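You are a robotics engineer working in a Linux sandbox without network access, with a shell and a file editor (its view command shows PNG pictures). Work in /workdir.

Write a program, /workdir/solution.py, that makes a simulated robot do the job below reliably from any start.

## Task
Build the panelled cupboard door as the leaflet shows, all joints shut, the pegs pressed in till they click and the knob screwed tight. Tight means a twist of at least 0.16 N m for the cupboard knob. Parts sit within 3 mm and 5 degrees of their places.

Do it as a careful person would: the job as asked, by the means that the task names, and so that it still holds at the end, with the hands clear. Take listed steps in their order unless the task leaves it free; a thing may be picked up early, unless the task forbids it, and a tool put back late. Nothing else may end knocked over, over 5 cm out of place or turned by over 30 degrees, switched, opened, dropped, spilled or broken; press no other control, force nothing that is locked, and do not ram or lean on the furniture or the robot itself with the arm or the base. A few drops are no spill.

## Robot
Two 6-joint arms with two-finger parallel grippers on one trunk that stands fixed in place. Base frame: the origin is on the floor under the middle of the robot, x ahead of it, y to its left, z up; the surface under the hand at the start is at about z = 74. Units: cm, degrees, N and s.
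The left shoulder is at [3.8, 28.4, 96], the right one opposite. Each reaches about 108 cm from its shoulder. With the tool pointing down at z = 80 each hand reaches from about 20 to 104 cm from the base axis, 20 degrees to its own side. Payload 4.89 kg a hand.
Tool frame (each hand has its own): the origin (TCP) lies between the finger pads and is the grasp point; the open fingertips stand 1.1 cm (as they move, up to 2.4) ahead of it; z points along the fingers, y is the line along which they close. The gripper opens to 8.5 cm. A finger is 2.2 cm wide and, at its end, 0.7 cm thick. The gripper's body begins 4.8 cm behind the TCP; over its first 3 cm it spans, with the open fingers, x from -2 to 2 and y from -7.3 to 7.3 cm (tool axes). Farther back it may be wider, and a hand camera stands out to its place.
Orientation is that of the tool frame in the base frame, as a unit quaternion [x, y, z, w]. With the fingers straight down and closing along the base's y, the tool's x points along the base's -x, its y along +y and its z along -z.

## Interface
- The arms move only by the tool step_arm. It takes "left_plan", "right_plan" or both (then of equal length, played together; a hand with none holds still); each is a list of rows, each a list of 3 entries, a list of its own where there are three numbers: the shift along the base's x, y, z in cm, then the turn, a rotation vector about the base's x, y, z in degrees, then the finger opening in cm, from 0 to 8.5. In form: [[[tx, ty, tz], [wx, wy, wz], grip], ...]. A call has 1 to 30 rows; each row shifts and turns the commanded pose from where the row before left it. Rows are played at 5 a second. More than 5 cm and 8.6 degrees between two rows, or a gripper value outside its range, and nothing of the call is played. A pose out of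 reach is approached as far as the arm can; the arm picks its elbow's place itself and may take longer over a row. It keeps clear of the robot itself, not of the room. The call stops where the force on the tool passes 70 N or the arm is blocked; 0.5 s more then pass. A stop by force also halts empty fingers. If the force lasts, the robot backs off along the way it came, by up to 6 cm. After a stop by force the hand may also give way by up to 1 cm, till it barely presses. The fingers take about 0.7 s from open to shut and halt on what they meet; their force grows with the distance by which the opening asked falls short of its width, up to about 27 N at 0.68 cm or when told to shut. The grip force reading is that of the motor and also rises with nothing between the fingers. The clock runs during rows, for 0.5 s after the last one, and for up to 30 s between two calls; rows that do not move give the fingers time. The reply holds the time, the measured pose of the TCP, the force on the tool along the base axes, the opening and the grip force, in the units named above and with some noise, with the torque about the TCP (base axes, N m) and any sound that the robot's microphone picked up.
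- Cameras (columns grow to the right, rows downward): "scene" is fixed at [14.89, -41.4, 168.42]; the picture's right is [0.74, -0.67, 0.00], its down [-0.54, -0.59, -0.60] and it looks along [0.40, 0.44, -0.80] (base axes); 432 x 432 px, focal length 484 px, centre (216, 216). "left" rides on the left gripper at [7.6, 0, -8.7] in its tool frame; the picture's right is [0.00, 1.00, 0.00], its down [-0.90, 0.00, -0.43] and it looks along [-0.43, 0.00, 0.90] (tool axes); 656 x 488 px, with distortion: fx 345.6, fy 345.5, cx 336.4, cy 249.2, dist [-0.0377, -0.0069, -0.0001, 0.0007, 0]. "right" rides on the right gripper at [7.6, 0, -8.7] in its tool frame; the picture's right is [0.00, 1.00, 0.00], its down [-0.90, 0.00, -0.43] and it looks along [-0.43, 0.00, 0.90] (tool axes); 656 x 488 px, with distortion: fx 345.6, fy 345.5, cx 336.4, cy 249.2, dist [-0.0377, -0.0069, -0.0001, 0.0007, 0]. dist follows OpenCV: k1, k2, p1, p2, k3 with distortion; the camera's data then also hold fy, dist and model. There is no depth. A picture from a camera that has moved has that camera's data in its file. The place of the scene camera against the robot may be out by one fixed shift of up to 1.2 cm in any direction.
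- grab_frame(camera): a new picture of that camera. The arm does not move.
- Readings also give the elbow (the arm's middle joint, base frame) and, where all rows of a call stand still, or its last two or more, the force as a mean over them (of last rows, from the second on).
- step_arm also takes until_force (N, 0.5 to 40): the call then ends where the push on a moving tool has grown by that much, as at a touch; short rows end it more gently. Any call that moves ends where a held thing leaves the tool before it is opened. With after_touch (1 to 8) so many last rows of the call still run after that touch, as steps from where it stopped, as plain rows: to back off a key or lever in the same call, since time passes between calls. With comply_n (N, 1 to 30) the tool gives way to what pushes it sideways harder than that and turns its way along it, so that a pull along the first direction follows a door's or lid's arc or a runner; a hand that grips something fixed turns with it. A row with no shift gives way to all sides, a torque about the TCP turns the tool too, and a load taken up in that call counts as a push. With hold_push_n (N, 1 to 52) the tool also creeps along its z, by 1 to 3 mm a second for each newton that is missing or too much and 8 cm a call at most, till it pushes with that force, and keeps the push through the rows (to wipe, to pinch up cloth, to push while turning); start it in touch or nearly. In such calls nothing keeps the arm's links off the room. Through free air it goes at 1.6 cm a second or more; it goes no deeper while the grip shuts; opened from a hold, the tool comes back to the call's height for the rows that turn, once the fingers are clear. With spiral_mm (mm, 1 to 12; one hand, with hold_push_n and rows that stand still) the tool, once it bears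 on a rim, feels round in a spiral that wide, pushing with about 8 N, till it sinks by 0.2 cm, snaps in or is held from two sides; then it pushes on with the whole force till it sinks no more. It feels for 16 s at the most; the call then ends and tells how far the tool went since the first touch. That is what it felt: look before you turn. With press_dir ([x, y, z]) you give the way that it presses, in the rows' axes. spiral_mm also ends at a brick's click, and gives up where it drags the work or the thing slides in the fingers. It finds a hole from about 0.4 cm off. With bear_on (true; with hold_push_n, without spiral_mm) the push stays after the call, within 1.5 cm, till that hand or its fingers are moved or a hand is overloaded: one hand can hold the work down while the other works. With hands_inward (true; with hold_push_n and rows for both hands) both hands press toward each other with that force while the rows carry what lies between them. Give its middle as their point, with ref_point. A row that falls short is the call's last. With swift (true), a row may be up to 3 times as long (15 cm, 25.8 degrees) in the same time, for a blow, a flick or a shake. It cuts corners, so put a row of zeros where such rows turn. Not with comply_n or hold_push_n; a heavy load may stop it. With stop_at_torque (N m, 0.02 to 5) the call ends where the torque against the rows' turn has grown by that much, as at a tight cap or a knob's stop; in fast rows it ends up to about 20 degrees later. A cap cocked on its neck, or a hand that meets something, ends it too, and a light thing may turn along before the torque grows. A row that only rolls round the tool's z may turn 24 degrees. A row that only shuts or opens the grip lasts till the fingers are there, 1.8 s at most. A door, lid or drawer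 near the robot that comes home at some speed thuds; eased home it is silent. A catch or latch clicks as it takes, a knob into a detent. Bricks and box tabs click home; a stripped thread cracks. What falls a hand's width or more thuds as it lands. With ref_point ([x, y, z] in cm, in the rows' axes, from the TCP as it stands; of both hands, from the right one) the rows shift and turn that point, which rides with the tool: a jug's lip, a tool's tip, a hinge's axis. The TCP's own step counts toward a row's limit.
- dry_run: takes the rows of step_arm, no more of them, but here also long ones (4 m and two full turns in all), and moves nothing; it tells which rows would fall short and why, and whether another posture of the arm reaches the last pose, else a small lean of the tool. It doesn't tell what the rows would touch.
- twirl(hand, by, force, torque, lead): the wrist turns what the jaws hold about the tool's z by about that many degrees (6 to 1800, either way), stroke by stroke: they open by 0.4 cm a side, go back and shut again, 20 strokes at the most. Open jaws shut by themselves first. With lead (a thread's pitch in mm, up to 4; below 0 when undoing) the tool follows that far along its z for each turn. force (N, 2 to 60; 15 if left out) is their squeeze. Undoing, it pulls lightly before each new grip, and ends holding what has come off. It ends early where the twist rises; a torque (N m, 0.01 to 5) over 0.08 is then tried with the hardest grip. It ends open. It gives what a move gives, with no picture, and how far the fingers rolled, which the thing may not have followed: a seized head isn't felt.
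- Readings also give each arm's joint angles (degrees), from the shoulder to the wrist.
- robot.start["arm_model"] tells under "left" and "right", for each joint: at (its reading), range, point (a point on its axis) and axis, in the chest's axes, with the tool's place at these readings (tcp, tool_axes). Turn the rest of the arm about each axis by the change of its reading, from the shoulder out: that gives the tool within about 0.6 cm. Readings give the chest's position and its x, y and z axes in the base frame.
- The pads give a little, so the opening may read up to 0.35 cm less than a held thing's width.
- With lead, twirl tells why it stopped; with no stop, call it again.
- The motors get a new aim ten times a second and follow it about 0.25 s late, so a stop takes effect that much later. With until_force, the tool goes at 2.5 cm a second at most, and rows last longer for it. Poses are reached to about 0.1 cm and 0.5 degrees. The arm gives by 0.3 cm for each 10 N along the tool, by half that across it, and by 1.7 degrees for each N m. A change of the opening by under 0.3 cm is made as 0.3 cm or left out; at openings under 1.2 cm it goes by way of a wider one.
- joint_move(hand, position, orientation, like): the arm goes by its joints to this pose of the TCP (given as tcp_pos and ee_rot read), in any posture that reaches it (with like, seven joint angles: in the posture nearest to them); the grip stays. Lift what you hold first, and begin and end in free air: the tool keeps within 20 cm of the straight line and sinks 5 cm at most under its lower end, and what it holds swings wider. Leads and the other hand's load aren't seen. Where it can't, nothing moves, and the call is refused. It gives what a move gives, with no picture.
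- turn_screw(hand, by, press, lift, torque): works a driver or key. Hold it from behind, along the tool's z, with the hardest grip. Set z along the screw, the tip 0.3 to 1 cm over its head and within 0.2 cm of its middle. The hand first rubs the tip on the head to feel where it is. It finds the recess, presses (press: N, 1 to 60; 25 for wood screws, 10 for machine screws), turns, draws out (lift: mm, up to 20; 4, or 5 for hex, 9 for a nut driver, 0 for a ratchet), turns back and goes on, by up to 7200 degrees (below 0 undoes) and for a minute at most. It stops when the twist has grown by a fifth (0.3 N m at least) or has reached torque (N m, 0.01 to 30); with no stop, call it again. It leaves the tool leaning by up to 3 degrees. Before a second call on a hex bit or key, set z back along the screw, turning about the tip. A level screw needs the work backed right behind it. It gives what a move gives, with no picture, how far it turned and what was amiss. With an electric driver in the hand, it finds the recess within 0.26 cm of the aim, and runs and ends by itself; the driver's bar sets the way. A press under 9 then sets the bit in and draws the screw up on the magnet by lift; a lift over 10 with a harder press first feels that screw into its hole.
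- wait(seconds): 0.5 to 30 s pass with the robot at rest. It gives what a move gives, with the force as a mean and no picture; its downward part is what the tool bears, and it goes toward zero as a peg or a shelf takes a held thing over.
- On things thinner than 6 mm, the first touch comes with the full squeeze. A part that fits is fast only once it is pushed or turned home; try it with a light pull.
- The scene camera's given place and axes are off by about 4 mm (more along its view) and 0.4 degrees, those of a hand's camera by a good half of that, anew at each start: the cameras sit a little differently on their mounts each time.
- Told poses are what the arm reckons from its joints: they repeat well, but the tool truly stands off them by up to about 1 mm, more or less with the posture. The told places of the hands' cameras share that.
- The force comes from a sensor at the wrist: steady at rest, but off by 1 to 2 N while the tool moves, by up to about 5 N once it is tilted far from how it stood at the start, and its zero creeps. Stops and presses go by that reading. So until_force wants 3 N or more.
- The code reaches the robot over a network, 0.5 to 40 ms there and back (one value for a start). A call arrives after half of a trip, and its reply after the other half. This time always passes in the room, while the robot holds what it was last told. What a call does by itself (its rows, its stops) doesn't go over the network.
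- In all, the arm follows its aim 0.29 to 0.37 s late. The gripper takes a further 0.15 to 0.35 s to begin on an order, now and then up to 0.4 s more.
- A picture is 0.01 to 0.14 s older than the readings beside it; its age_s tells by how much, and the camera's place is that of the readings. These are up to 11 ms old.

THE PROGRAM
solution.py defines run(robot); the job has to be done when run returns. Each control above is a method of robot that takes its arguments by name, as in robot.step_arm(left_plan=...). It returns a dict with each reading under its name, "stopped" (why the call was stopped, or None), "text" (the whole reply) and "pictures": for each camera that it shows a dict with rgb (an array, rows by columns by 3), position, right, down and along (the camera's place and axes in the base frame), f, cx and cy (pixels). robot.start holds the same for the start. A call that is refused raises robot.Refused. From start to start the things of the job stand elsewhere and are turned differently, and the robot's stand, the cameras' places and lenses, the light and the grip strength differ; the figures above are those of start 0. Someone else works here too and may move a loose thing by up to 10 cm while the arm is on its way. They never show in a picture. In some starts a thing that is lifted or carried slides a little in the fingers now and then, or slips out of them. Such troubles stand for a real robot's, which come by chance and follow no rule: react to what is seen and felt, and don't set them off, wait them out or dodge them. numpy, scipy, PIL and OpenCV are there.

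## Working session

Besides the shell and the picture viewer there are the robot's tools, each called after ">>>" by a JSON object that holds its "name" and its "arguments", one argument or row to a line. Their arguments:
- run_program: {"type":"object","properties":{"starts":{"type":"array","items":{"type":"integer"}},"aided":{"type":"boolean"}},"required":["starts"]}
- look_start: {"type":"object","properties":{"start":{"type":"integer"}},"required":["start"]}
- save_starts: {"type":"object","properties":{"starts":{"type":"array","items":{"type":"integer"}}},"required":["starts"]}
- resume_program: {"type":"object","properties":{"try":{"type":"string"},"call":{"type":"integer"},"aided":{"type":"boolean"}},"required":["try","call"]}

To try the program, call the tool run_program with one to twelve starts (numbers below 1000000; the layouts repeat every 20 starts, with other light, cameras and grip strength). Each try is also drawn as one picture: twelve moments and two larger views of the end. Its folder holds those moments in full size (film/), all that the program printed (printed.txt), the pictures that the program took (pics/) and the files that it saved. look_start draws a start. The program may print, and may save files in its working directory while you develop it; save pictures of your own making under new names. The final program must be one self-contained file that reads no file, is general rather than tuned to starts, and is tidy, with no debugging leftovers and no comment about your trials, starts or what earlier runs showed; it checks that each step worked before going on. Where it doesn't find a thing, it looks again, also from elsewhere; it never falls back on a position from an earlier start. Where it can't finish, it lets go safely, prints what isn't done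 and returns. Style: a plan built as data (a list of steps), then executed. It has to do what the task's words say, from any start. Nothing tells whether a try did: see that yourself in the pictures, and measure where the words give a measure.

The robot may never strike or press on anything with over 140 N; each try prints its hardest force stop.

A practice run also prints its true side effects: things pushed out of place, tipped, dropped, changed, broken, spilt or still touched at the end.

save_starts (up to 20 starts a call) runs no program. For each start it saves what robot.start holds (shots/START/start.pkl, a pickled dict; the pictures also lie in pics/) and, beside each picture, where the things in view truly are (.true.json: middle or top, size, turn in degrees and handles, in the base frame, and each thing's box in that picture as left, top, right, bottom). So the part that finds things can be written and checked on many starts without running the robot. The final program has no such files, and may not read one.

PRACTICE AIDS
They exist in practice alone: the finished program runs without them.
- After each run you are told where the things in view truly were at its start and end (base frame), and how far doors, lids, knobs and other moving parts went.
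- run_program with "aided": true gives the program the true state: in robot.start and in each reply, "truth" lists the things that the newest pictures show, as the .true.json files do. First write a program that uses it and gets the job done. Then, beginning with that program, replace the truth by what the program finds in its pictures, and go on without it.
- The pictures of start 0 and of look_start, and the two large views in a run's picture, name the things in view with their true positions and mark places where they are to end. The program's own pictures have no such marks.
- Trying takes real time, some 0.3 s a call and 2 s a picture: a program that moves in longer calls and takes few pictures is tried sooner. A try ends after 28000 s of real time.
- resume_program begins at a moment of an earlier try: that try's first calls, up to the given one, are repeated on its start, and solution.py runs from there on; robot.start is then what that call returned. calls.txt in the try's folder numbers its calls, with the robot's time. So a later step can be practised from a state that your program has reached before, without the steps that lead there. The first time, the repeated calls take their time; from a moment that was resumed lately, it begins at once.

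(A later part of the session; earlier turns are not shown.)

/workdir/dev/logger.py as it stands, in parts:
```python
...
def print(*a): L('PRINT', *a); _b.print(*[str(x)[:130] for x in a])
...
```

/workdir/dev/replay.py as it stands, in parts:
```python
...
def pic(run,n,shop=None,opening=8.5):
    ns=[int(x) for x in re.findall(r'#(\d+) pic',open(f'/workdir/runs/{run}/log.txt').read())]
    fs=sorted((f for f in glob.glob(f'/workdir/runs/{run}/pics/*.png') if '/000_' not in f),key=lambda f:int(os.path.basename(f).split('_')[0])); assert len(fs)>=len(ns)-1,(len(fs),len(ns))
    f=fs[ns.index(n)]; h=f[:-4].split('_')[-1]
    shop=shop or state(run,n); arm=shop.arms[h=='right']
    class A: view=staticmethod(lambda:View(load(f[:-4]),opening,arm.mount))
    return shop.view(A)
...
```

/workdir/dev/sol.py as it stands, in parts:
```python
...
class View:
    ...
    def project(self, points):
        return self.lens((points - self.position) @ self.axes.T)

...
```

```bash
cd /workdir && cat src/70_steps.py src/80_run.py; cat dev/logger.py; cat devbuild.sh build.sh; cat dev/brief.sh dev/lg.sh dev/replay.py
```

```text
# ---------------------------------------------------------------- the steps

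def look_around(shop):
    for arm in shop.arms:
        shop.travel(arm, arm.rest)
    shop.survey()


def true_camera(shop, index):
    """Measures how a hand's camera sits, by looking at resting parts with the wrist turned all round."""
    arm = shop.arms[index]
    parts = [thing for thing in shop.loose() if thing.kind is not KNOB]
    for part in sorted(parts, key=lambda part: np.linalg.norm(part.pose[:2] - (60, 30 * arm.side))):
        x, y, _ = part.pose
        heading = -Posture(arm.side, np.array([x, y, 90, 0, 0])).roll
        tools = [np.array([x, y + aside, TABLE + height, heading + roll, 0]) for height, aside, rolls in
                 ((18, 3, (45, 135)), (9.5, 0, (135, 45, -45, -135)), (18, -3, (-135, -45))) for roll in rolls]
        if all(shop.room(arm, tool, 8.5, shop.solids()) > 2 for tool in tools):
            break
    else:
        raise Trouble(f'the {arm.name} hand has no room to turn above any part')
    views = []
    for tool in tools:
        shop.travel(arm, tool, 8.5)
        views.append(shop.view(arm))
    mount = calibrate(views, [(thing.kind, thing.pose) for thing in parts if np.linalg.norm(thing.pose[:2] - (x, y)) < 22])
    if mount is None:
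        raise Trouble(f'the views of the {arm.name} camera do not agree')
    arm.mount = mount


def lay_out(shop):
    shop.survey()
    shop.choose_site()


def in_lane(shop, part, slot):
    behind, aside, yaw = shop.lag(part, slot)
    return -slot.lane - 3 < behind < .5 and abs(aside) < (5 if part is shop.hinge else 1) and abs(yaw) < 10


def join(shop, slot):
    """Brings a part to the start of its lane, slides it home and looks whether it sits."""
    start = compose(shop.door, np.add(slot.place, (-slot.lane, 0, 0)))
    part = min((thing for thing in shop.loose() if thing.name == slot.part),
               key=lambda thing: np.linalg.norm((thing.pose - start)[:2]))
    for thing in shop.in_the_way(slot, part):
        shop.park(thing)
    for _ in range(3):
        if part.kind is RAIL and not part.groove_seen:
            shop.find_groove(part)
        if in_lane(shop, part, slot):
            break
        shop.carry(part, *shop.way_to(part, start))
    else:
        raise Trouble(f'the {part.name} does not lie in its lane')
    if part is shop.knob_stile:
        straighten_rails(shop)
    slide(shop, part, slot)
    if part is shop.knob_stile:
        for inner in shop.built():
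            if inner.kind is not STILE:
                inner.base, inner.place = shop.hinge, relative(SLOTS[0].place, np.array(inner.slot.place))
    shop.inspect(shop.active)
    if part.slot is None:
        raise Trouble(f'the {part.name} is not seen sitting in its place')


def straighten_rails(shop):
    """Slides those rails home again whose free tenons would miss the knob stile's mortises."""
    for rail in shop.built():
        _, aside, yaw = shop.lag(rail, rail.slot)
        if rail.kind.boxes == RAIL.boxes and abs(aside - RAIL.half[0] * np.radians(yaw)) > .24:
            slide(shop, rail, rail.slot)


def slide(shop, part, slot):
    """Holds a part on the table and pushes it along its lane till it stops; feels sideways if it stops short."""
    part.place = part.pose - (0, 0, wrap(part.pose[2] - shop.door[2] - slot.place[2]) - shop.lag(part, slot)[2])
    choice = shop.choose_grip(part, part.pose, [(0, compose(shop.door, slot.place))], symmetry=360)
    if choice is None:
        raise Trouble(f'no grip slides the {part.name} home')
    grip, arm = choice[0], choice[0].arm
    if shop.hinge.slot and arm is not shop.inspector:
        shop.inspect(arm)
    shop.grasp(part, grip, part.pose)
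    start = shop.lag(part, slot)[0]

    def tool(behind, aside=0):
        return grip.tool(compose(shop.door, np.add(slot.place, (behind, aside, 0))))

    arm.touch(tool(start), 12, .3)
    short = -start
    for aside in (0, .15, -.15, .3, -.3):
        arm.touch(tool(max(start, -short - 1.2), aside), 12, .4)
        if not arm.touch(tool(max(start, -1), aside), 15, .4):
            arm.touch(tool(2, aside), 20 if part is shop.knob_stile else 12, .15)
        short = (tool(0) - arm.tool)[:3] @ turn(shop.door[2])[:, 0]
        if short < .3:
            part.place, part.slot = compose(shop.door, slot.place), slot
            shop.let_go()
            return
    arm.touch(tool(-slot.lane), 20, .4)
    part.place = compose(shop.door, np.add(slot.place, (-slot.lane, 0, 0)))
    raise Trouble(f'the {part.name} stops {short:.1f} cm short of its place')


def square_door(shop):
    """Presses the knob stile toward the batten and shifts it sideways till the joints are shut and square."""
    stile, ahead, left = shop.knob_stile, *turn(shop.site[2]).T[:2]
    for tolerance in (1, 1, 1.3, 1.6, None):
        shop.inspect(shop.active)
        if stile.slot is None:
            raise Trouble('the knob stile is not seen sitting in its place')
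        off = shop.lag(stile, stile.slot)
        if (abs(off) < np.multiply((.1, .1, .3), tolerance or 2)).all():
            return
        choice = tolerance and shop.choose_grip(stile, stile.pose, [(0, stile.pose)])
        if not choice:
            raise Trouble(f'the knob stile stays {np.hypot(*off[:2]):.1f} cm and {abs(off[2]):.1f} degrees off its place')
        grip, arm = choice[0], choice[0].arm
        pose = shop.grasp(stile, grip, stile.pose)
        flush = grip.tool((*pose[:2], shop.site[2] - 90))
        arm.touch(flush, 12, .2)
        arm.touch(flush + (*(2 * ahead), 0, 0), 15, .15)
        arm.play([STILL] * 5 + [(-off[1] / 5 * left, STILL[1])] * 5 + [STILL] * 3, hold_push_n=15, press_dir=list(ahead))
        shop.let_go()


def search_pattern(step, along, across):
    """Points of a honeycomb within an ellipse, from the middle outward."""
    points = [((i + j % 2 / 2) * step, j * step * .87) for i in range(-9, 10) for j in range(-9, 10)]
    return sorted((p for p in points if np.hypot(p[0] / along, p[1] / across) <= 1), key=lambda p: np.hypot(p[0] / along, p[1] / across))


def set_peg(shop, stile_name, along):
    """Takes a peg and lets it into a hole of a stile."""
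    stile = next(thing for thing in shop.built() if thing.name == stile_name)
    spot = np.array([along, .7, 0])
    hole = compose(stile.pose, spot)
    spare = sorted((peg for peg in shop.pegs if peg.place is not None and peg.base not in shop.built()),
                   key=lambda peg: np.linalg.norm((peg.pose - hole)[:2]))
    for peg in spare:
        if choice := shop.choose_grip(peg, peg.pose, [(0, hole)]):
            break
    else:
        raise Trouble('no peg can be brought to the hole')
    grip, start, goal = choice
    arm, turned = grip.arm, spot + relative(hole, goal)
    shop.lift(peg, grip, start)
    shop.travel(arm, raised(grip.tool(goal), HOVER))
    shop.locate(arm, stile)
    arm.clicks = 0
    for offset in search_pattern(.3, .95, .55):
        tool = grip.tool(compose(compose(stile.pose, turned), (*offset, 0)))
        arm.move(raised(tool, 3), .08)
        arm.touch(raised(tool, -.7), 6, .3)
        if arm.tool[2] - tool[2] < .6:
            break
        arm.move(raised(arm.tool, tool[2] + 3 - arm.tool[2]))
    else:
        raise Trouble('the peg does not go into the hole')
    peg.base, peg.place = stile, spot
    shop.let_go()


def press_peg(shop, stile_name, along):
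    """Presses a peg that stands in its hole with the shut fingers till it clicks."""
    peg = next(peg for peg in shop.pegs if peg.base and peg.base.name == stile_name and peg.place[0] == along)
    choice = shop.choose_grip(peg, peg.pose, [(0, peg.pose)], boxes=((0, 0, 0, 0),), floors=(4.75,))
    if choice is None:
        raise Trouble('no hand can press the peg')
    grip, pose, _ = choice
    arm, tool = grip.arm, grip.tool(pose)
    shop.travel(arm, raised(tool, 3), 0)
    arm.clicks = 0
    arm.move(raised(tool, 1.5), .1)
    arm.touch(raised(tool, -3.5), 30, .2)
    if not arm.clicks:
        arm.play([STILL] * 25, hold_push_n=52, press_dir=[0, 0, -1])
    arm.move(raised(tool, 3))
    if not arm.clicks:
        raise Trouble('the peg does not click')


def seat_knob(shop):
    """Feels the knob onto the stud and gives it its first half turn."""
    knob, stile = shop.knob, shop.knob_stile
    grip, start, goal = shop.way_to(knob, compose(stile.pose, (*STUD[:2], 0)), level=THICK, lean=0)
    arm = grip.arm
    shop.lift(knob, grip, start)
    yaw = goal[2] - Posture(arm.side, grip.tool(goal)).roll

    def tool(spot, offset, height):
        return raised(grip.tool(compose((*compose(stile.pose, (*spot, 0))[:2], yaw), (*offset, 0))), height)

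    def feel(spot, offset, level):
        """The height at which the knob's foot comes to rest, by the tool."""
        arm.move(tool(spot, offset, level + .7), .04)
        arm.touch(tool(spot, offset, level - 1.2), 4, .1)
        height = arm.tool[2] - tool(spot, offset, 0)[2]
        arm.move(raised(arm.tool, level + .7 - height))
        return height

    shop.travel(arm, tool(STUD[:2], (0, 0), HOVER + 1))
    shop.locate(arm, stile)
    top = feel(STUD[:2] + (-2.2, 0), (0, 0), THICK + .3) + STUD[2] - THICK
    arm.move(raised(arm.tool, 1.5))
    for offset in search_pattern(.11, .75, .4):
        arm.move(tool(STUD[:2], offset, top + .4), .04)
        arm.touch(tool(STUD[:2], offset, top - 1.5), 4, .1)
        sunk = tool(STUD[:2], offset, top)[2] - arm.tool[2]
        if .25 < sunk < .8:
            break
        arm.move(raised(arm.tool, sunk + .4))
    else:
        raise Trouble('the knob does not go onto the stud')
    arm.play([((0, 0, 0), (0, 0, -8))] * 18, hold_push_n=5)
    knob.base, knob.place = stile, np.array([*STUD[:2], 0])
    shop.held = knob, grip, None


def screw_knob(shop):
    """Turns the knob till the twist rises."""
    arm = shop.active
    centre = arm.tool[:2]
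    for _ in range(12):
        stopped = arm.call('twirl', hand=arm.name, by=360, force=20, torque=.25, lead=1)
        if stopped and 'torque asked' in stopped:
            shop.let_go()
            return
        if stopped:
            raise Trouble(stopped)
        arm.move(np.array([*centre, *arm.tool[2:4], 0]), .1)
    raise Trouble('the knob does not come tight')


# ---------------------------------------------------------------- the plan

@dataclass(frozen=True)
class Step:
    name: str
    action: callable
    arguments: tuple = ()


PEG_HOLES = [(stile, where, along * way) for stile, way in (('hinge stile', 1), ('knob stile', -1))
             for where, along in (('left', 12.5), ('middle', 0), ('right', -12.5))]

PLAN = [Step('first look', look_around),
        *(Step(f'{name} camera', true_camera, (index,)) for index, name in enumerate(SIDE)),
        Step('site of the door', lay_out),
        *(Step(slot.name, join, (slot,)) for slot in SLOTS),
        Step('joints shut', square_door),
        *(Step(f'{where} peg of the {stile} {state}', action, (stile, along)) for stile, where, along in PEG_HOLES
          for state, action in (('set', set_peg), ('pressed', press_peg))),
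        Step('knob set', seat_knob),
        Step('knob tight', screw_knob),
        Step('door square', square_door)]

ATTEMPTS = 5


def run(robot):
    shop = Workshop(robot)
    setbacks = {step.name: 0 for step in PLAN}
    troubled = False
    while (left := [step for step in PLAN if step.name not in shop.done]) and setbacks[left[0].name] < ATTEMPTS:
        step = left[0]
        try:
            if troubled:
                shop.secure()
                shop.survey()
                if shop.hinge.slot:
                    shop.inspect(shop.active)
                troubled = False
            else:
                step.action(shop, *step.arguments)
                shop.done.add(step.name)
        except Trouble as trouble:
            print(f'{step.name}: {trouble}')
            setbacks[step.name] += 1
            troubled = True
    try:
        shop.secure()
        shop.travel(shop.active, shop.active.rest)
    except Trouble as trouble:
        print(f'standing clear: {trouble}')
    print('Not done: ' + ', '.join(step.name for step in left) if left else 'The door is built.')


# ================================================================ DEV ONLY
import time as _time, sys as _sys, traceback as _tb, builtins as _b, pickle as _pk
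_log = open('log.txt', 'w'); _S = {}
def L(*a): _log.write(f"{_S.get('t', 0):6.1f} " + ' '.join(str(x) for x in a) + '\n'); _log.flush()
def print(*a): L('PRINT', *a); _b.print(*[str(x)[:130] for x in a])
def R2(x, n=2): return None if x is None else np.round(np.array(x, float), n).tolist()
_NM = {'dark rail': 'dark middle rail', 'panel': 'raised panel', 'peg block': 'joint peg block', 'knob': 'cupboard knob', 'peg': 'joint peg'}
def _err(name, pose):
    T = [t for t in _S.get('truth') or [] if t['name'] == _NM.get(name, name)]
    if not T or pose is None: return ''
    t = min(T, key=lambda t: np.hypot(*(pose[:2] - t['centre'][:2])))
    add = 180 if 'stile' in name else 90 if name in ('end rail', 'dark rail', 'panel') else 0
    return f"err {R2(pose[:2] - t['centre'][:2])} {wrap(pose[2] - t['yaw'] - add, 360 if 'stile' in name or name == 'end rail' else 180) * (name != 'knob'):.1f} tilt {t['tilt']}"
class _Proxy:
    def __init__(s, r): s.r = r; s.start = r.start; s.Refused = r.Refused; s.n = 0
    def __getattr__(s, k):
        def f(**a):
            o = getattr(s.r, k)(**a); s.n += 1; _S['t'] = o.get('clock', _S.get('t', 0)); _S['n'] = s.n
            if k == 'grab_frame':
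                _S['truth'] = o.get('truth'); L(f"  #{s.n} pic {a['camera']}"); return o
            h = a.get('hand') or ('left' if 'left_plan' in a else 'right')
            fn = _sys._getframe(2)
            while fn.f_code.co_name in ('play', 'call', 'move', 'touch', 'jaws', 'travel'): fn = fn.f_back
            ex = {x: v for x, v in a.items() if x not in ('hand', 'left_plan', 'right_plan')}
            q = Rotation.from_quat(o[h + '_ee_rot']).as_matrix(); yaw = np.degrees(np.arctan2(-q[0, 1], q[1, 1]))
            L(f"  #{s.n} {fn.f_code.co_name} {h[0]} p{o[h + '_tcp_pos']} y{yaw:.1f} l{np.degrees(np.arctan2(q[:, 2] @ turn(yaw)[:, 0], -q[2, 2])):.1f} F{o[h + '_contact_force']} g{o[h + '_opening']}",
              ex or '', (o['stopped'] or '')[:160].replace('the force on the tool changed by as much as was asked; the commanded pose now lies on the row', 'FORCE@').split('@')[0], o.get('heard') or '')
            return o
        return f
def _wrapf(owner, name, after):
    g = getattr(owner, name)
    def f(*a, **k):
        r = g(*a, **k); after(r, *a, **k); return r
    setattr(owner, name, f)
_fit = fit
def fit(*a, **k):
    r = _fit(*a, **k); _S['share'] = r[1]; return r
_fk = find_knob
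def find_knob(*a, **k):
    r = _fk(*a, **k); _S['share'] = r[0]; return r
_gd = groove_depth
def groove_depth(v, p, side, o):
    r = _gd(v, p, side, o); L('groove', side, R2(r)); return r
_cal = calibrate
def calibrate(*a):
    r = _cal(*a); L('mount', R2(r)); return r
_wrapf(Workshop, 'measure', lambda r, s, t, v: L('measure', t.name, R2(t.pose), '->', R2(r), f"q{_S['share']:.2f}", _err(t.name, r)))
_wrapf(Workshop, 'find_parts', lambda r, s, v, lost, *a: [L('found', t.name, R2(t.pose), _err(t.name, t.pose)) for t in lost])
_wrapf(Workshop, 'find_groove', lambda r, s, t: L('grooved', R2(t.pose), t.groove_seen, _err(t.name, t.pose)))
_wrapf(Workshop, 'inspect', lambda r, s, a: L('door', a.name, R2(relative(s.site, s.door)), *[f'{t.slot.name[0]}{t.slot.name.split()[1][0]}{R2(s.lag(t, t.slot))}' for t in s.built() if t is not s.hinge and t.base is None]))
_wrapf(Workshop, 'unseat', lambda r, s, t: L('UNSEAT', t.name))
_wrapf(Workshop, 'grasp', lambda r, s, t, g, p: L('grasped', t.name, g.arm.name, g.shift, g.flip, g.lean, g.floor, g.slack))
def _mk(st):
    def act(shop, *a):
        L('STEP', st.name); _S['shop'] = shop
        r = [arm.robot for arm in shop.arms]; rp = [arm.reply for arm in shop.arms]
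        for arm in shop.arms: arm.robot = arm.reply = None
        _pk.dump(_dump(shop), open(f"state_{_S.get('n', 0)}.pkl", 'wb'))
        for arm, x, y in zip(shop.arms, r, rp): arm.robot, arm.reply = x, y
        st.action(shop, *a)
    return Step(st.name, act, st.arguments)
def _dump(shop):
    al = shop.things + shop.pegs
    return dict(things=[(t.place, None if t.base is None else al.index(t.base), None if t.slot is None else t.slot.name, t.groove_seen) for t in al],
                table=shop.table, leaflet=None if shop.leaflet is None else shop.leaflet.points, site=shop.site, done=set(shop.done), surveys=shop.surveys,
                block_yaw=shop.block_yaw, mounts=[a.mount for a in shop.arms], openings=[a.opening for a in shop.arms], active=shop.arms.index(shop.active))
def _load(shop, d):
    al = shop.things + shop.pegs
    for t, (p, b, sl, g) in zip(al, d['things']):
        t.place, t.base, t.slot, t.groove_seen = p, None if b is None else al[b], next((s for s in SLOTS if s.name == sl), None), g
    shop.table, shop.site, shop.done, shop.surveys, shop.block_yaw = d['table'], d['site'], d['done'], d['surveys'], d['block_yaw']
    shop.leaflet = ConvexHull(d['leaflet']); shop.active = shop.arms[d['active']]
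    for a, m, o in zip(shop.arms, d['mounts'], d['openings']): a.mount, a.opening = m, o
PLAN = [_mk(s) for s in PLAN]
_run = run
RESUME = None
def run(robot):
    if RESUME:
        init = Workshop.__init__
        def again(s, r): init(s, r); _load(s, _pk.loads(bytes.fromhex(RESUME)))
        Workshop.__init__ = again
    try: _run(_Proxy(robot))
    except Exception: L(_tb.format_exc()); _b.print(_tb.format_exc()[-400:])
#!/bin/bash
# devbuild.sh [state.pkl] : solution.py with the logger; with a state, resumes from it
cd /workdir; ./build.sh; cat dev/sol.py dev/logger.py > solution.py
if [ -n "$1" ]; then python3 - "$1" <<'P'
import sys,pickle,numpy as np
s=open('solution.py').read(); s=s.replace("RESUME = None","RESUME = '%s'"%open(sys.argv[1],'rb').read().hex()); open('solution.py','w').write(s)
P
fi
#!/bin/bash
cd /workdir; cat src/[0-9]*.py > ${1:-dev/sol.py}
#!/bin/bash
# brief.sh run start : steps, troubles, measures outside surveys
awk '/STEP/{st=$0} /survey/{insv=1;next} /#/{insv=(insv && $3=="pic"); next} {if(!insv || /PRINT|STEP|UNSEAT|found|None/) print}' /workdir/runs/$1_start$2/log.txt | cut -c1-${3:-150}
#!/bin/bash
# lg.sh run start : log without the plain travel lines
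grep -v -E '^ *[0-9.]+ +#[0-9]+ (pic|survey|true_camera|look_around)' /workdir/runs/$1_start$2/log.txt | cut -c1-${3:-190}
import sys,os,json,pickle,glob,re; sys.path.insert(0,'/workdir/dev')
from cam import load
from sol import *
import sol
np.set_printoptions(suppress=True,linewidth=200,precision=2)
src=open('/workdir/dev/logger.py').read(); exec(src[src.index('def _load'):src.index('PLAN = [_mk')])
class FR: start={}
def state(run,n):
    d=f'/workdir/runs/{run}/'; k=max(int(re.findall(r'state_(\d+)',f)[0]) for f in glob.glob(d+'state_*') if int(re.findall(r'state_(\d+)',f)[0])<=n)
    shop=Workshop(FR); _load(shop,pickle.load(open(d+f'state_{k}.pkl','rb'))); return shop
def pic(run,n,shop=None,opening=8.5):
    ns=[int(x) for x in re.findall(r'#(\d+) pic',open(f'/workdir/runs/{run}/log.txt').read())]
    fs=sorted((f for f in glob.glob(f'/workdir/runs/{run}/pics/*.png') if '/000_' not in f),key=lambda f:int(os.path.basename(f).split('_')[0])); assert len(fs)>=len(ns)-1,(len(fs),len(ns))
    f=fs[ns.index(n)]; h=f[:-4].split('_')[-1]
    shop=shop or state(run,n); arm=shop.arms[h=='right']
    class A: view=staticmethod(lambda:View(load(f[:-4]),opening,arm.mount))
    return shop.view(A)
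def draw(v,kind,pose,others=(),scale=2):
    im=cv2.resize(v.rgb[:,:,::-1].astype(np.uint8),None,fx=scale,fy=scale,interpolation=cv2.INTER_CUBIC)
    m=cv2.resize(v.open_pixels,None,fx=scale,fy=scale); im[m==0]=im[m==0]//2+np.uint8([60,0,0])
    for e in edges_in([v],kind,pose,others,0):
        e.lock(); ok=(abs(e.misfit(pose))<1.5)&(e.weight>.2)
        for p,o in zip(v.project(e.points),ok): cv2.circle(im,tuple(int(x) for x in (p+.5)*scale),1,(0,255,0) if o else (0,0,255),-1)
    return im
```

```bash
cd /workdir; dev/lg.sh 019 28 | grep -n -E 'STEP|PRINT|knob' | head -80
```

```text
1:   0.0 STEP first look
3:  27.2 found knob stile [59.52, -42.65, -4.99] err [-0.08, -0.55] 0.0 tilt 0
10:  27.2 STEP left camera
12:  61.1 STEP right camera
14:  89.8 STEP site of the door
16: 112.0 measure knob stile [59.52, -42.65, -4.99] -> [59.49, -42.22, -5.09] q0.90 err [-0.11, -0.12] -0.1 tilt 0
23: 112.0 measure knob [49.68, -11.53, 0.0] -> [49.68, -11.08, 0.0] q0.71 err [-0.12, -0.08] -0.0 tilt 0
24: 112.0 STEP hinge stile
53: 160.7 STEP left rail
92: 217.4 STEP right rail
135: 281.9 STEP middle rail
173: 325.5 STEP left panel
209: 381.3 STEP right panel
212: 389.1 measure knob [49.68, -11.08, 0.0] -> [49.73, -11.03, 0.0] q0.40 err [-0.07, -0.03] -0.0 tilt 0
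216: 395.0 PRINT right panel: the fingers shut to 0.0 cm, which is not the knob
221: 418.1 measure knob stile [59.49, -42.22, -5.09] -> [59.53, -42.14, -4.97] q0.92 err [-0.07, -0.04] 0.0 tilt 0
228: 418.1 measure knob [49.73, -11.03, 0.0] -> None q0.11 
236: 425.9 STEP right panel
273: 475.6 STEP knob stile
276: 481.9 measure knob stile [59.53, -42.14, -4.97] -> [59.68, -42.13, -5.3] q0.92 err [0.08, -0.03] -0.3 tilt 0
280: 488.4 grasped knob stile right 0 0 0 0.5 1.6
287: 501.4 measure knob stile [52.64, 1.75, -89.81] -> [52.58, 1.76, -90.42] q0.92 err [-0.02, -0.04] -0.4 tilt 0
297: 509.3 measure knob stile [52.58, 1.76, -90.42] -> [52.6, 1.82, -90.45] q0.94 err [0.0, 0.02] -0.4 tilt 0
302: 516.8 grasped knob stile right 3.6 180 0 2 1.6
311: 530.9 measure knob stile [58.1, 1.87, -90.26] -> [58.1, 1.97, -90.27] q0.93 err [0.0, -0.03] -0.3 tilt 0
313: 530.9 STEP joints shut
315: 530.9 measure knob stile [58.1, 1.97, -90.27] -> [58.1, 1.96, -90.27] q0.93 err [0.0, -0.04] -0.3 tilt 0
317: 530.9 STEP left peg of the hinge stile set
332: 552.7 STEP left peg of the hinge stile pressed
338: 568.2 STEP middle peg of the hinge stile set
353: 592.9 STEP middle peg of the hinge stile pressed
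358: 601.0 STEP right peg of the hinge stile set
374: 621.5 STEP right peg of the hinge stile pressed
379: 629.0 STEP left peg of the knob stile set
389: 642.9 measure knob stile [58.1, 1.96, -90.27] -> [58.03, 1.9, -90.31] q0.87 err [-0.07, -0.1] -0.3 tilt 0
394: 650.3 STEP left peg of the knob stile pressed
402: 666.9 STEP middle peg of the knob stile set
412: 683.7 measure knob stile [58.03, 1.9, -90.31] -> [58.07, 1.85, -90.39] q0.90 err [-0.03, -0.05] -0.4 tilt 0
417: 691.2 STEP middle peg of the knob stile pressed
422: 699.0 STEP right peg of the knob stile set
432: 711.7 measure knob stile [58.07, 1.85, -90.39] -> [58.14, 1.79, -90.35] q0.83 err [0.04, -0.11] -0.3 tilt 0
437: 718.8 STEP right peg of the knob stile pressed
443: 727.7 STEP knob set
445: 729.5 measure knob [51.28, -20.8, 0.0] -> [50.63, -21.1, 0.0] q0.41 err [-0.47, -0.6] -0.0 tilt 90
449: 735.7 grasped knob right 0 0 0 1.5 1.6
451: 739.4   #414 seat_knob r p[57.91, -4.38, 85.43] y23.8 l0.4 F[0.0, -0.4, -0.7] g3.2   
452: 739.4 measure knob stile [58.14, 1.79, -90.35] -> [58.14, 1.73, -90.34] q0.80 err [0.04, -0.07] -0.3 tilt 0
458: 747.9   #421 seat_knob r p[57.95, -2.24, 82.99] y23.8 l0.4 F[-0.5, -0.2, -1.5] g3.2   
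459: 748.9   #422 seat_knob r p[57.91, -4.48, 82.14] y23.8 l-0.1 F[-0.6, 0.4, -1.0] g3.2   
460: 749.9   #423 seat_knob r p[57.89, -4.47, 82.03] y24.3 l-0.1 F[-0.3, 0.0, -0.6] g3.2   
461: 750.9   #424 seat_knob r p[57.86, -4.5, 82.08] y23.5 l0.2 F[0.0, -0.5, -1.2] g3.2   
462: 753.0   #425 seat_knob r p[57.91, -4.46, 81.5] y23.7 l0.4 F[-0.4, 0.0, 0.6] g3.2 {'until_force': 4} stopped in row 8 (right hand): FORCE 
463: 754.0   #426 seat_knob r p[57.92, -4.47, 82.1] y23.5 l-0.1 F[0.4, -0.4, -1.5] g3.2   
464: 755.0   #427 seat_knob r p[57.79, -4.55, 82.06] y24.2 l0.2 F[-0.5, -0.4, -1.3] g3.2   
465: 756.0   #428 seat_knob r p[57.8, -4.54, 82.06] y23.7 l-0.1 F[-0.6, 0.4, -1.2] g3.2   
466: 758.2   #429 seat_knob r p[57.8, -4.54, 81.57] y23.7 l-0.1 F[-0.1, 0.2, -0.3] g3.2 {'until_force': 4} stopped in row 8 (right hand): FORCE 
467: 759.2   #430 seat_knob r p[57.78, -4.51, 82.1] y23.7 l-0.1 F[0.1, -0.2, -1.8] g3.2   
468: 760.2   #431 seat_knob r p[58.02, -4.45, 81.99] y24.2 l0.2 F[-0.4, -1.0, -0.6] g3.2   
469: 761.2   #432 seat_knob r p[58.0, -4.37, 82.12] y23.5 l-0.1 F[0.1, 0.0, -0.8] g3.2   
470: 762.2   #433 seat_knob r p[57.99, -4.37, 82.11] y23.7 l-0.1 F[0.1, 0.1, -0.9] g3.2   
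471: 764.9   #434 seat_knob r p[58.06, -4.38, 81.41] y24.2 l0.4 F[0.2, -0.3, -0.4] g3.2 {'until_force': 4} stopped in row 11 (right hand): FORCE 
472: 769.3   #435 seat_knob r p[57.96, -4.57, 81.32] y-120.1 l0.4 F[-1.2, -3.7, 4.2] g3.2 {'hold_push_n': 5}  
473: 769.3 STEP knob tight
474: 787.0   #436 screw_knob r p[58.0, -4.54, 81.0] y59.7 l0.4 F[-0.1, 0.1, -0.3] g0.0 {'by': 360, 'force': 20, 'torque': 0.25, 'lead': 1} the grip shut on nothing 
475: 787.0 PRINT knob tight: the grip shut on nothing
480: 810.6 measure knob stile [58.14, 1.73, -90.34] -> [57.97, 2.12, -90.29] q0.85 err [-0.03, -0.08] -0.3 tilt 0
484: 815.0 measure knob stile [57.97, 2.12, -90.29] -> [57.94, 2.11, -90.06] q0.82 err [-0.06, -0.09] -0.1 tilt 0
486: 815.0 STEP knob tight
487: 818.4   #459 screw_knob l p[66.68, 1.61, 95.06] y-0.1 l-0.2 F[-0.5, 0.6, 0.5] g0.0 {'by': 360, 'force': 20, 'torque': 0.25, 'lead': 1} the jaws are shut, and hold nothing 
488: 818.4 PRINT knob tight: the jaws are shut, and hold nothing
491: 839.1 measure knob stile [57.94, 2.11, -90.06] -> [57.99, 2.13, -90.26] q0.93 err [-0.01, -0.07] -0.3 tilt 0
495: 842.8 measure knob stile [57.99, 2.13, -90.26] -> [57.96, 2.21, -90.55] q0.82 err [-0.04, 0.01] -0.6 tilt 0
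497: 842.8 STEP knob tight
498: 845.9   #480 screw_knob r p[66.6, 1.65, 94.97] y-0.2 l0.1 F[-0.2, -0.3, -0.1] g0.0 {'by': 360, 'force': 20, 'torque': 0.25, 'lead': 1} the jaws are shut, and hold nothing 
499: 845.9 PRINT knob tight: the jaws are shut, and hold nothing
502: 867.0 measure knob stile [57.96, 2.21, -90.55] -> [57.97, 2.06, -90.29] q0.92 err [-0.03, -0.14] -0.3 tilt 0
506: 870.9 measure knob stile [57.97, 2.06, -90.29] -> [57.95, 2.14, -90.06] q0.82 err [-0.05, -0.06] -0.1 tilt 0
508: 870.9 STEP knob tight
509: 874.0   #501 screw_knob l p[66.72, 1.61, 95.01] y0.1 l-0.5 F[-0.4, 0.5, 0.4] g0.0 {'by': 360, 'force': 20, 'torque': 0.25, 'lead': 1} the jaws are shut, and hold nothing 
510: 874.0 PRINT knob tight: the jaws are shut, and hold nothing
```

View /workdir/start0/pics/000_scene.png

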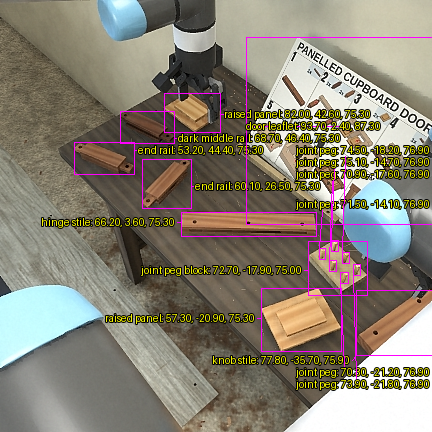

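```bash
cd /workdir && sed -n '/STEP right panel/,/STEP knob stile/p' runs/019_start28/log.txt | head -60 | cut -c1-170; ls runs/019_start28 | head -50; ls runs/019_start28/pics | head -100 | tr '\n' ' '
```

```text
 381.3 STEP right panel
 385.8   #214 grasp l p[50.06, 51.92, 103.99] y-0.0 l-0.2 F[-0.1, 0.3, 0.4] g8.53   
 389.1   #215 grasp r p[49.64, -10.99, 84.28] y14.9 l-0.0 F[-0.4, -1.0, -0.6] g8.53   
 389.1   #216 pic right
 389.1 measure knob [49.68, -11.08, 0.0] -> [49.73, -11.03, 0.0] q0.40 err [-0.07, -0.03] -0.0 tilt 0
 390.8   #217 grasp r p[49.77, -11.04, 82.83] y15.3 l-0.2 F[0.7, 0.6, 0.0] g4.64   
 393.4   #218 grasp r p[49.79, -11.04, 77.86] y14.8 l-0.0 F[-0.2, 0.3, 0.0] g4.64 {'until_force': 6}  
 395.0   #219 grasp r p[49.79, -11.05, 77.84] y14.8 l0.1 F[0.5, -0.5, -0.1] g0.0   
 395.0 PRINT right panel: the fingers shut to 0.0 cm, which is not the knob
 396.2   #220 let_go r p[49.79, -11.05, 77.84] y14.8 l0.1 F[0.4, -0.5, -0.4] g3.49   
 397.4   #221 let_go r p[49.77, -11.06, 84.36] y14.8 l0.1 F[-0.4, 0.0, -1.3] g3.49   
 398.4   #222 secure r p[49.73, -11.06, 86.03] y14.8 l0.1 F[0.0, 0.4, -1.1] g3.49   
 400.7   #223 survey r p[56.99, -11.0, 109.91] y-10.1 l-10.0 F[0.5, 0.0, -0.2] g8.53   
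 400.7   #224 pic right
 402.5   #225 survey r p[75.07, -10.99, 108.01] y-10.0 l0.0 F[-0.2, -0.5, -0.9] g8.53   
 402.5   #226 pic right
 405.0   #227 survey r p[74.93, -42.07, 108.03] y-10.0 l0.1 F[-0.1, 0.6, -0.9] g8.53   
 405.0   #228 pic right
 406.9   #229 survey r p[57.0, -41.93, 109.96] y-9.9 l-10.0 F[0.3, 0.0, 0.0] g8.53   
 406.9   #230 pic right
 408.6   #231 survey r p[50.03, -52.06, 104.0] y-0.2 l0.1 F[-0.1, -0.1, -0.8] g8.53   
 411.7   #232 survey l p[57.01, 11.03, 110.0] y-10.0 l-10.3 F[-0.4, 0.5, 1.1] g8.53   
 411.7   #233 pic left
 413.6   #234 survey l p[75.08, 10.99, 107.99] y-10.1 l0.2 F[-1.1, 0.4, 0.4] g8.53   
 413.6   #235 pic left
 416.2   #236 survey l p[74.92, 42.07, 107.97] y-10.1 l0.2 F[-0.4, 0.1, 0.5] g8.53   
 416.2   #237 pic left
 418.1   #238 survey l p[57.02, 41.95, 110.03] y-9.8 l-10.0 F[-0.4, 0.3, 1.2] g8.53   
 418.1   #239 pic left
 418.1 measure hinge stile [74.53, 1.87, 90.2] -> [74.54, 1.82, 89.93] q0.91 err [0.04, -0.08] -0.1 tilt 0
 418.1 measure knob stile [59.49, -42.22, -5.09] -> [59.53, -42.14, -4.97] q0.92 err [-0.07, -0.04] 0.0 tilt 0
 418.1 measure panel [66.39, 7.96, 0.13] -> [66.45, 7.93, -0.1] q0.98 err [0.05, -0.07] -0.1 tilt 0
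 418.1 measure panel [82.21, 34.94, 44.7] -> [82.17, 34.95, 44.81] q0.92 err [-0.03, -0.05] -0.2 tilt 0
 418.1 measure peg block [72.0, -26.55, 65.09] -> [72.06, -26.57, 65.22] q0.88 err [0.06, -0.17] 0.2 tilt 0
 418.1 measure dark rail [66.29, 1.75, 0.61] -> [66.38, 1.69, 0.5] q0.79 err [0.08, -0.11] 0.5 tilt 0
 418.1 measure end rail [66.29, -10.63, 0.17] -> [66.35, -10.59, 0.3] q0.82 err [0.05, -0.09] 0.3 tilt 0
 418.1 measure end rail [66.24, 14.41, -179.73] -> [66.38, 14.36, -179.63] q0.96 err [0.08, -0.14] 0.4 tilt 0
 418.1 measure knob [49.73, -11.03, 0.0] -> None q0.11 
 425.9   #240 inspect l p[66.6, 1.8, 95.0] y-0.3 l-0.3 F[0.0, 0.8, 0.7] g8.53   
 425.9   #241 pic left
 425.9 measure hinge stile [74.54, 1.82, 89.93] -> [74.55, 1.86, 90.17] q0.92 err [0.05, -0.04] 0.2 tilt 0
 425.9 measure panel [66.45, 7.93, -0.1] -> [66.4, 7.96, 0.11] q0.90 err [-0.0, -0.04] 0.1 tilt 0
 425.9 measure dark rail [66.38, 1.69, 0.5] -> [66.3, 1.74, 0.64] q0.85 err [0.0, -0.06] 0.6 tilt 0
 425.9 measure end rail [66.35, -10.59, 0.3] -> [66.32, -10.64, 0.2] q0.88 err [0.02, -0.14] 0.2 tilt 0
 425.9 measure end rail [66.38, 14.36, -179.63] -> [66.25, 14.42, -179.71] q0.90 err [-0.05, -0.08] 0.3 tilt 0
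 425.9 door left [-0.02, -0.06, 0.18] lp[0.07, -0.13, -0.06] mr[-0.05, -0.09, 0.47] rr[-0.07, 0.02, 0.02] lr[-0.06, 0.09, 0.12]
 425.9 STEP right panel
 429.2   #242 grasp l p[82.23, 35.05, 84.41] y45.0 l0.3 F[0.1, 0.6, 0.3] g8.53   
 429.2   #243 pic left
 429.2 measure panel [82.17, 34.95, 44.81] -> [82.2, 34.94, 44.75] q0.95 err [-0.0, -0.06] -0.2 tilt 0
 430.3   #244 grasp l p[82.2, 34.86, 82.92] y44.9 l-0.1 F[-0.1, 0.8, 0.7] g7.13   
 432.9   #245 grasp l p[82.24, 34.99, 77.9] y44.4 l-0.2 F[-0.2, 0.7, 1.0] g7.13 {'until_force': 6}  
 434.8   #246 grasp l p[82.21, 35.03, 77.92] y44.5 l0.0 F[0.2, 0.9, 0.7] g5.47   
 434.8 grasped panel left 0 0 0 1.95 1.6
 436.2   #247 lift l p[82.18, 34.94, 84.46] y45.0 l0.1 F[-0.2, 0.4, -1.1] g5.47   
 437.2   #248 lower l p[82.19, 34.95, 86.0] y45.0 l0.0 F[-0.1, 0.6, -1.3] g5.47   
 441.5   #249 lower l p[50.41, -4.52, 86.0] y-0.3 l-0.1 F[0.0, 0.7, -0.7] g5.47   
 442.5   #250 lower l p[50.33, -4.44, 84.34] y0.3 l-0.1 F[-0.3, 0.4, -1.0] g5.47   
 445.3   #251 lower l p[50.37, -4.47, 79.0] y0.3 l0.2 F[-0.3, 0.6, -0.7] g5.47 {'until_force': 5}  
 447.5   #252 lower l p[50.37, -4.46, 77.88] y0.2 l0.1 F[0.0, 0.6, 0.8] g5.47 {'until_force': 4} stopped in row 9 (left hand): FORCE 
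calls.txt
film
film.png
log.txt
pics
printed.txt
solution.py
state_0.pkl
state_125.pkl
state_157.pkl
state_185.pkl
state_19.pkl
state_213.pkl
state_241.pkl
state_269.pkl
state_298.pkl
state_299.pkl
state_312.pkl
state_317.pkl
state_330.pkl
state_334.pkl
state_348.pkl
state_35.pkl
state_352.pkl
state_365.pkl
state_372.pkl
state_385.pkl
state_389.pkl
state_402.pkl
state_407.pkl
state_435.pkl
state_458.pkl
state_479.pkl
state_500.pkl
state_52.pkl
state_521.pkl
state_69.pkl
state_94.pkl
000_left.json 000_left.png 000_right.json 000_right.png 000_scene.json 000_scene.png 005_right.json 005_right.png 008_right.json 008_right.png 010_right.json 010_right.png 012_right.json 012_right.png 016_left.json 016_left.png 018_left.json 018_left.png 021_left.json 021_left.png 023_left.json 023_left.png 026_left.json 026_left.png 028_left.json 028_left.png 030_left.json 030_left.png 033_left.json 033_left.png 035_left.json 035_left.png 038_left.json 038_left.png 040_left.json 040_left.png 042_left.json 042_left.png 047_right.json 047_right.png 050_right.json 050_right.png 052_right.json 052_right.png 054_right.json 054_right.png 057_right.json 057_right.png 059_right.json 059_right.png 061_right.json 061_right.png 064_right.json 064_right.png 067_right.json 067_right.png 069_right.json 069_right.png 071_right.json 071_right.png 074_right.json 074_right.png 077_left.json 077_left.png 080_left.json 080_left.png 082_left.json 082_left.png 084_left.json 084_left.png 087_left.json 087_left.png 099_left.json 099_left.png 102_left.json 102_left.png 115_left.json 115_left.png 117_left.json 117_left.png 120_left.json 120_left.png 124_left.json 124_left.png 135_left.json 135_left.png 137_left.json 137_left.png 151_left.json 151_left.png 153_left.json 153_left.png 156_left.json 156_left.png 158_left.json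 158_left.png 169_left.json 169_left.png 173_right.json 173_right.png 
```

```bash
cd /workdir/dev && cat > /tmp/a.py <<'E'
from replay import *
import cv2
run='019_start28'
ims=[]
for n in (216,224,226,228,230):
    v=pic(run,n)
    im=v.rgb[:,:,::-1].astype(np.uint8).copy()
    for p in ((49.73,-11.03,74),(51.28,-20.8,74)):
        u=v.project(np.array([p]))[0]; cv2.circle(im,(int(u[0]),int(u[1])),3,(0,255,0),1)
    ims.append(im)
n=[int(x) for x in re.findall(r'#(\d+) pic',open(f'/workdir/runs/{run}/log.txt').read()) if 407<int(x)<412]
print(n)
ims.append(pic(run,n[0]).rgb[:,:,::-1].astype(np.uint8))
cv2.imwrite('/workdir/view/a.png',np.vstack([np.hstack(ims[:3]),np.hstack(ims[3:])]))
E
PYTHONPATH=. python3 /tmp/a.py; cat ../runs/019_start28/printed.txt; sed -n 210,222p ../runs/019_start28/calls.txt | cut -c1-200
```

```text
right panel: the fingers shut to 0.0 cm, which is not the knob
knob tight: the grip shut on nothing
knob tight: the jaws are shut, and hold nothing
knob tight: the jaws are shut, and hold nothing
knob tight: the jaws are shut, and hold nothing
knob tight: the jaws are shut, and hold nothing
Not done: knob tight, door square
210 378.5 s step_arm
211 379.7 s step_arm
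212 381.3 s step_arm
213 381.3 s grab_frame
214 385.8 s step_arm
215 389.1 s step_arm
216 389.1 s grab_frame
217 390.8 s step_arm
218 393.4 s step_arm
219 395.0 s step_arm
220 396.2 s step_arm
221 397.4 s step_arm
222 398.4 s step_armTraceback (most recent call last):
  File "/tmp/a.py", line 1, in <module>
    from replay import *
  File "/workdir/dev/replay.py", line 2, in <module>
    from cam import load
  File "/workdir/dev/cam.py", line 1, in <module>
    import numpy as np, cv2, json
ModuleNotFoundError: No module named 'cv2'
```

View /workdir/view/a.png

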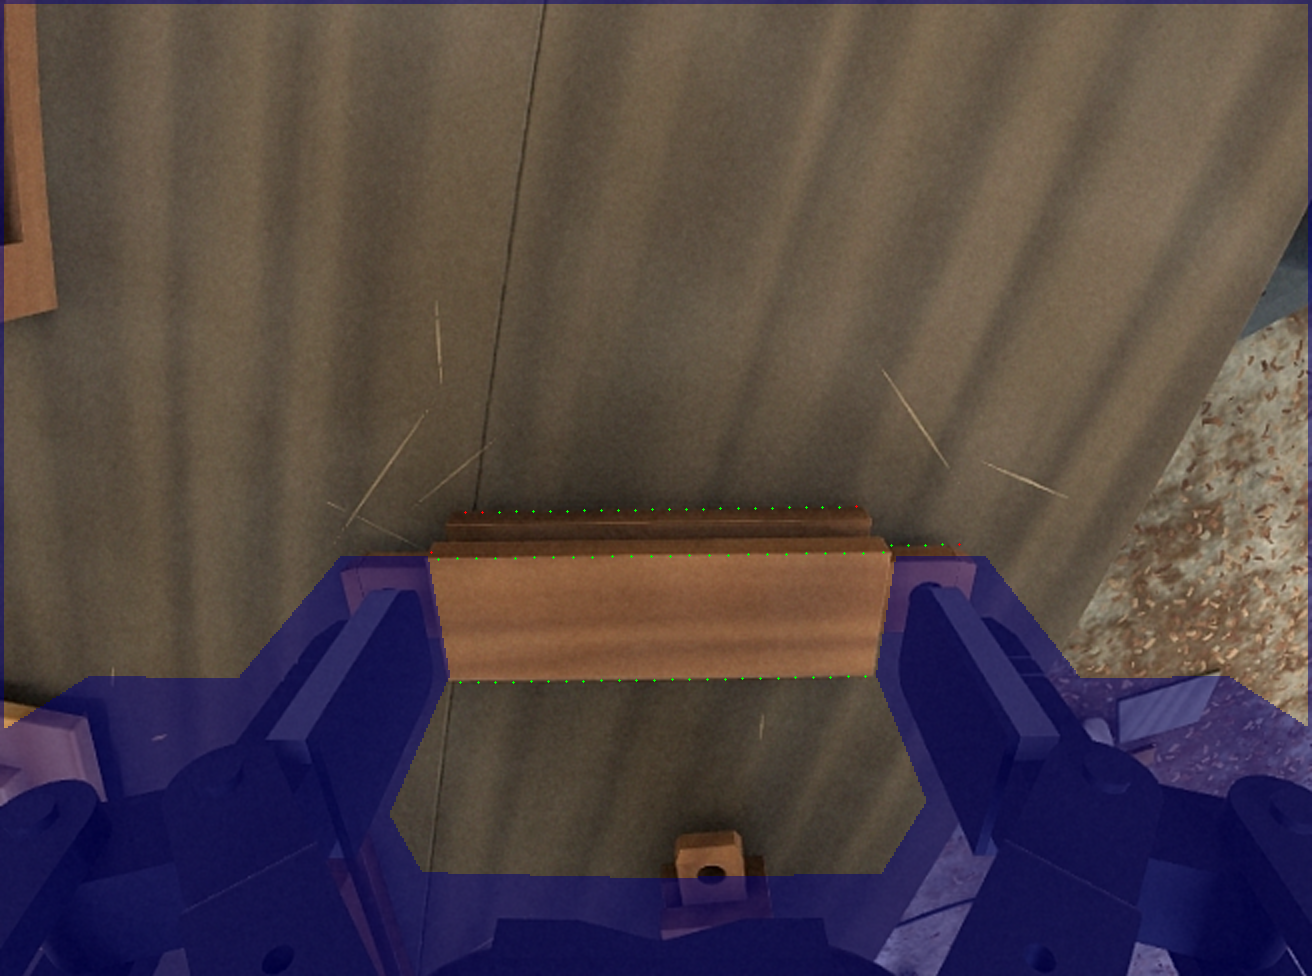

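```bash
cd /workdir/dev && cp /tmp/a.py a_tmp.py && python3 a_tmp.py
```

```text
[409]
```

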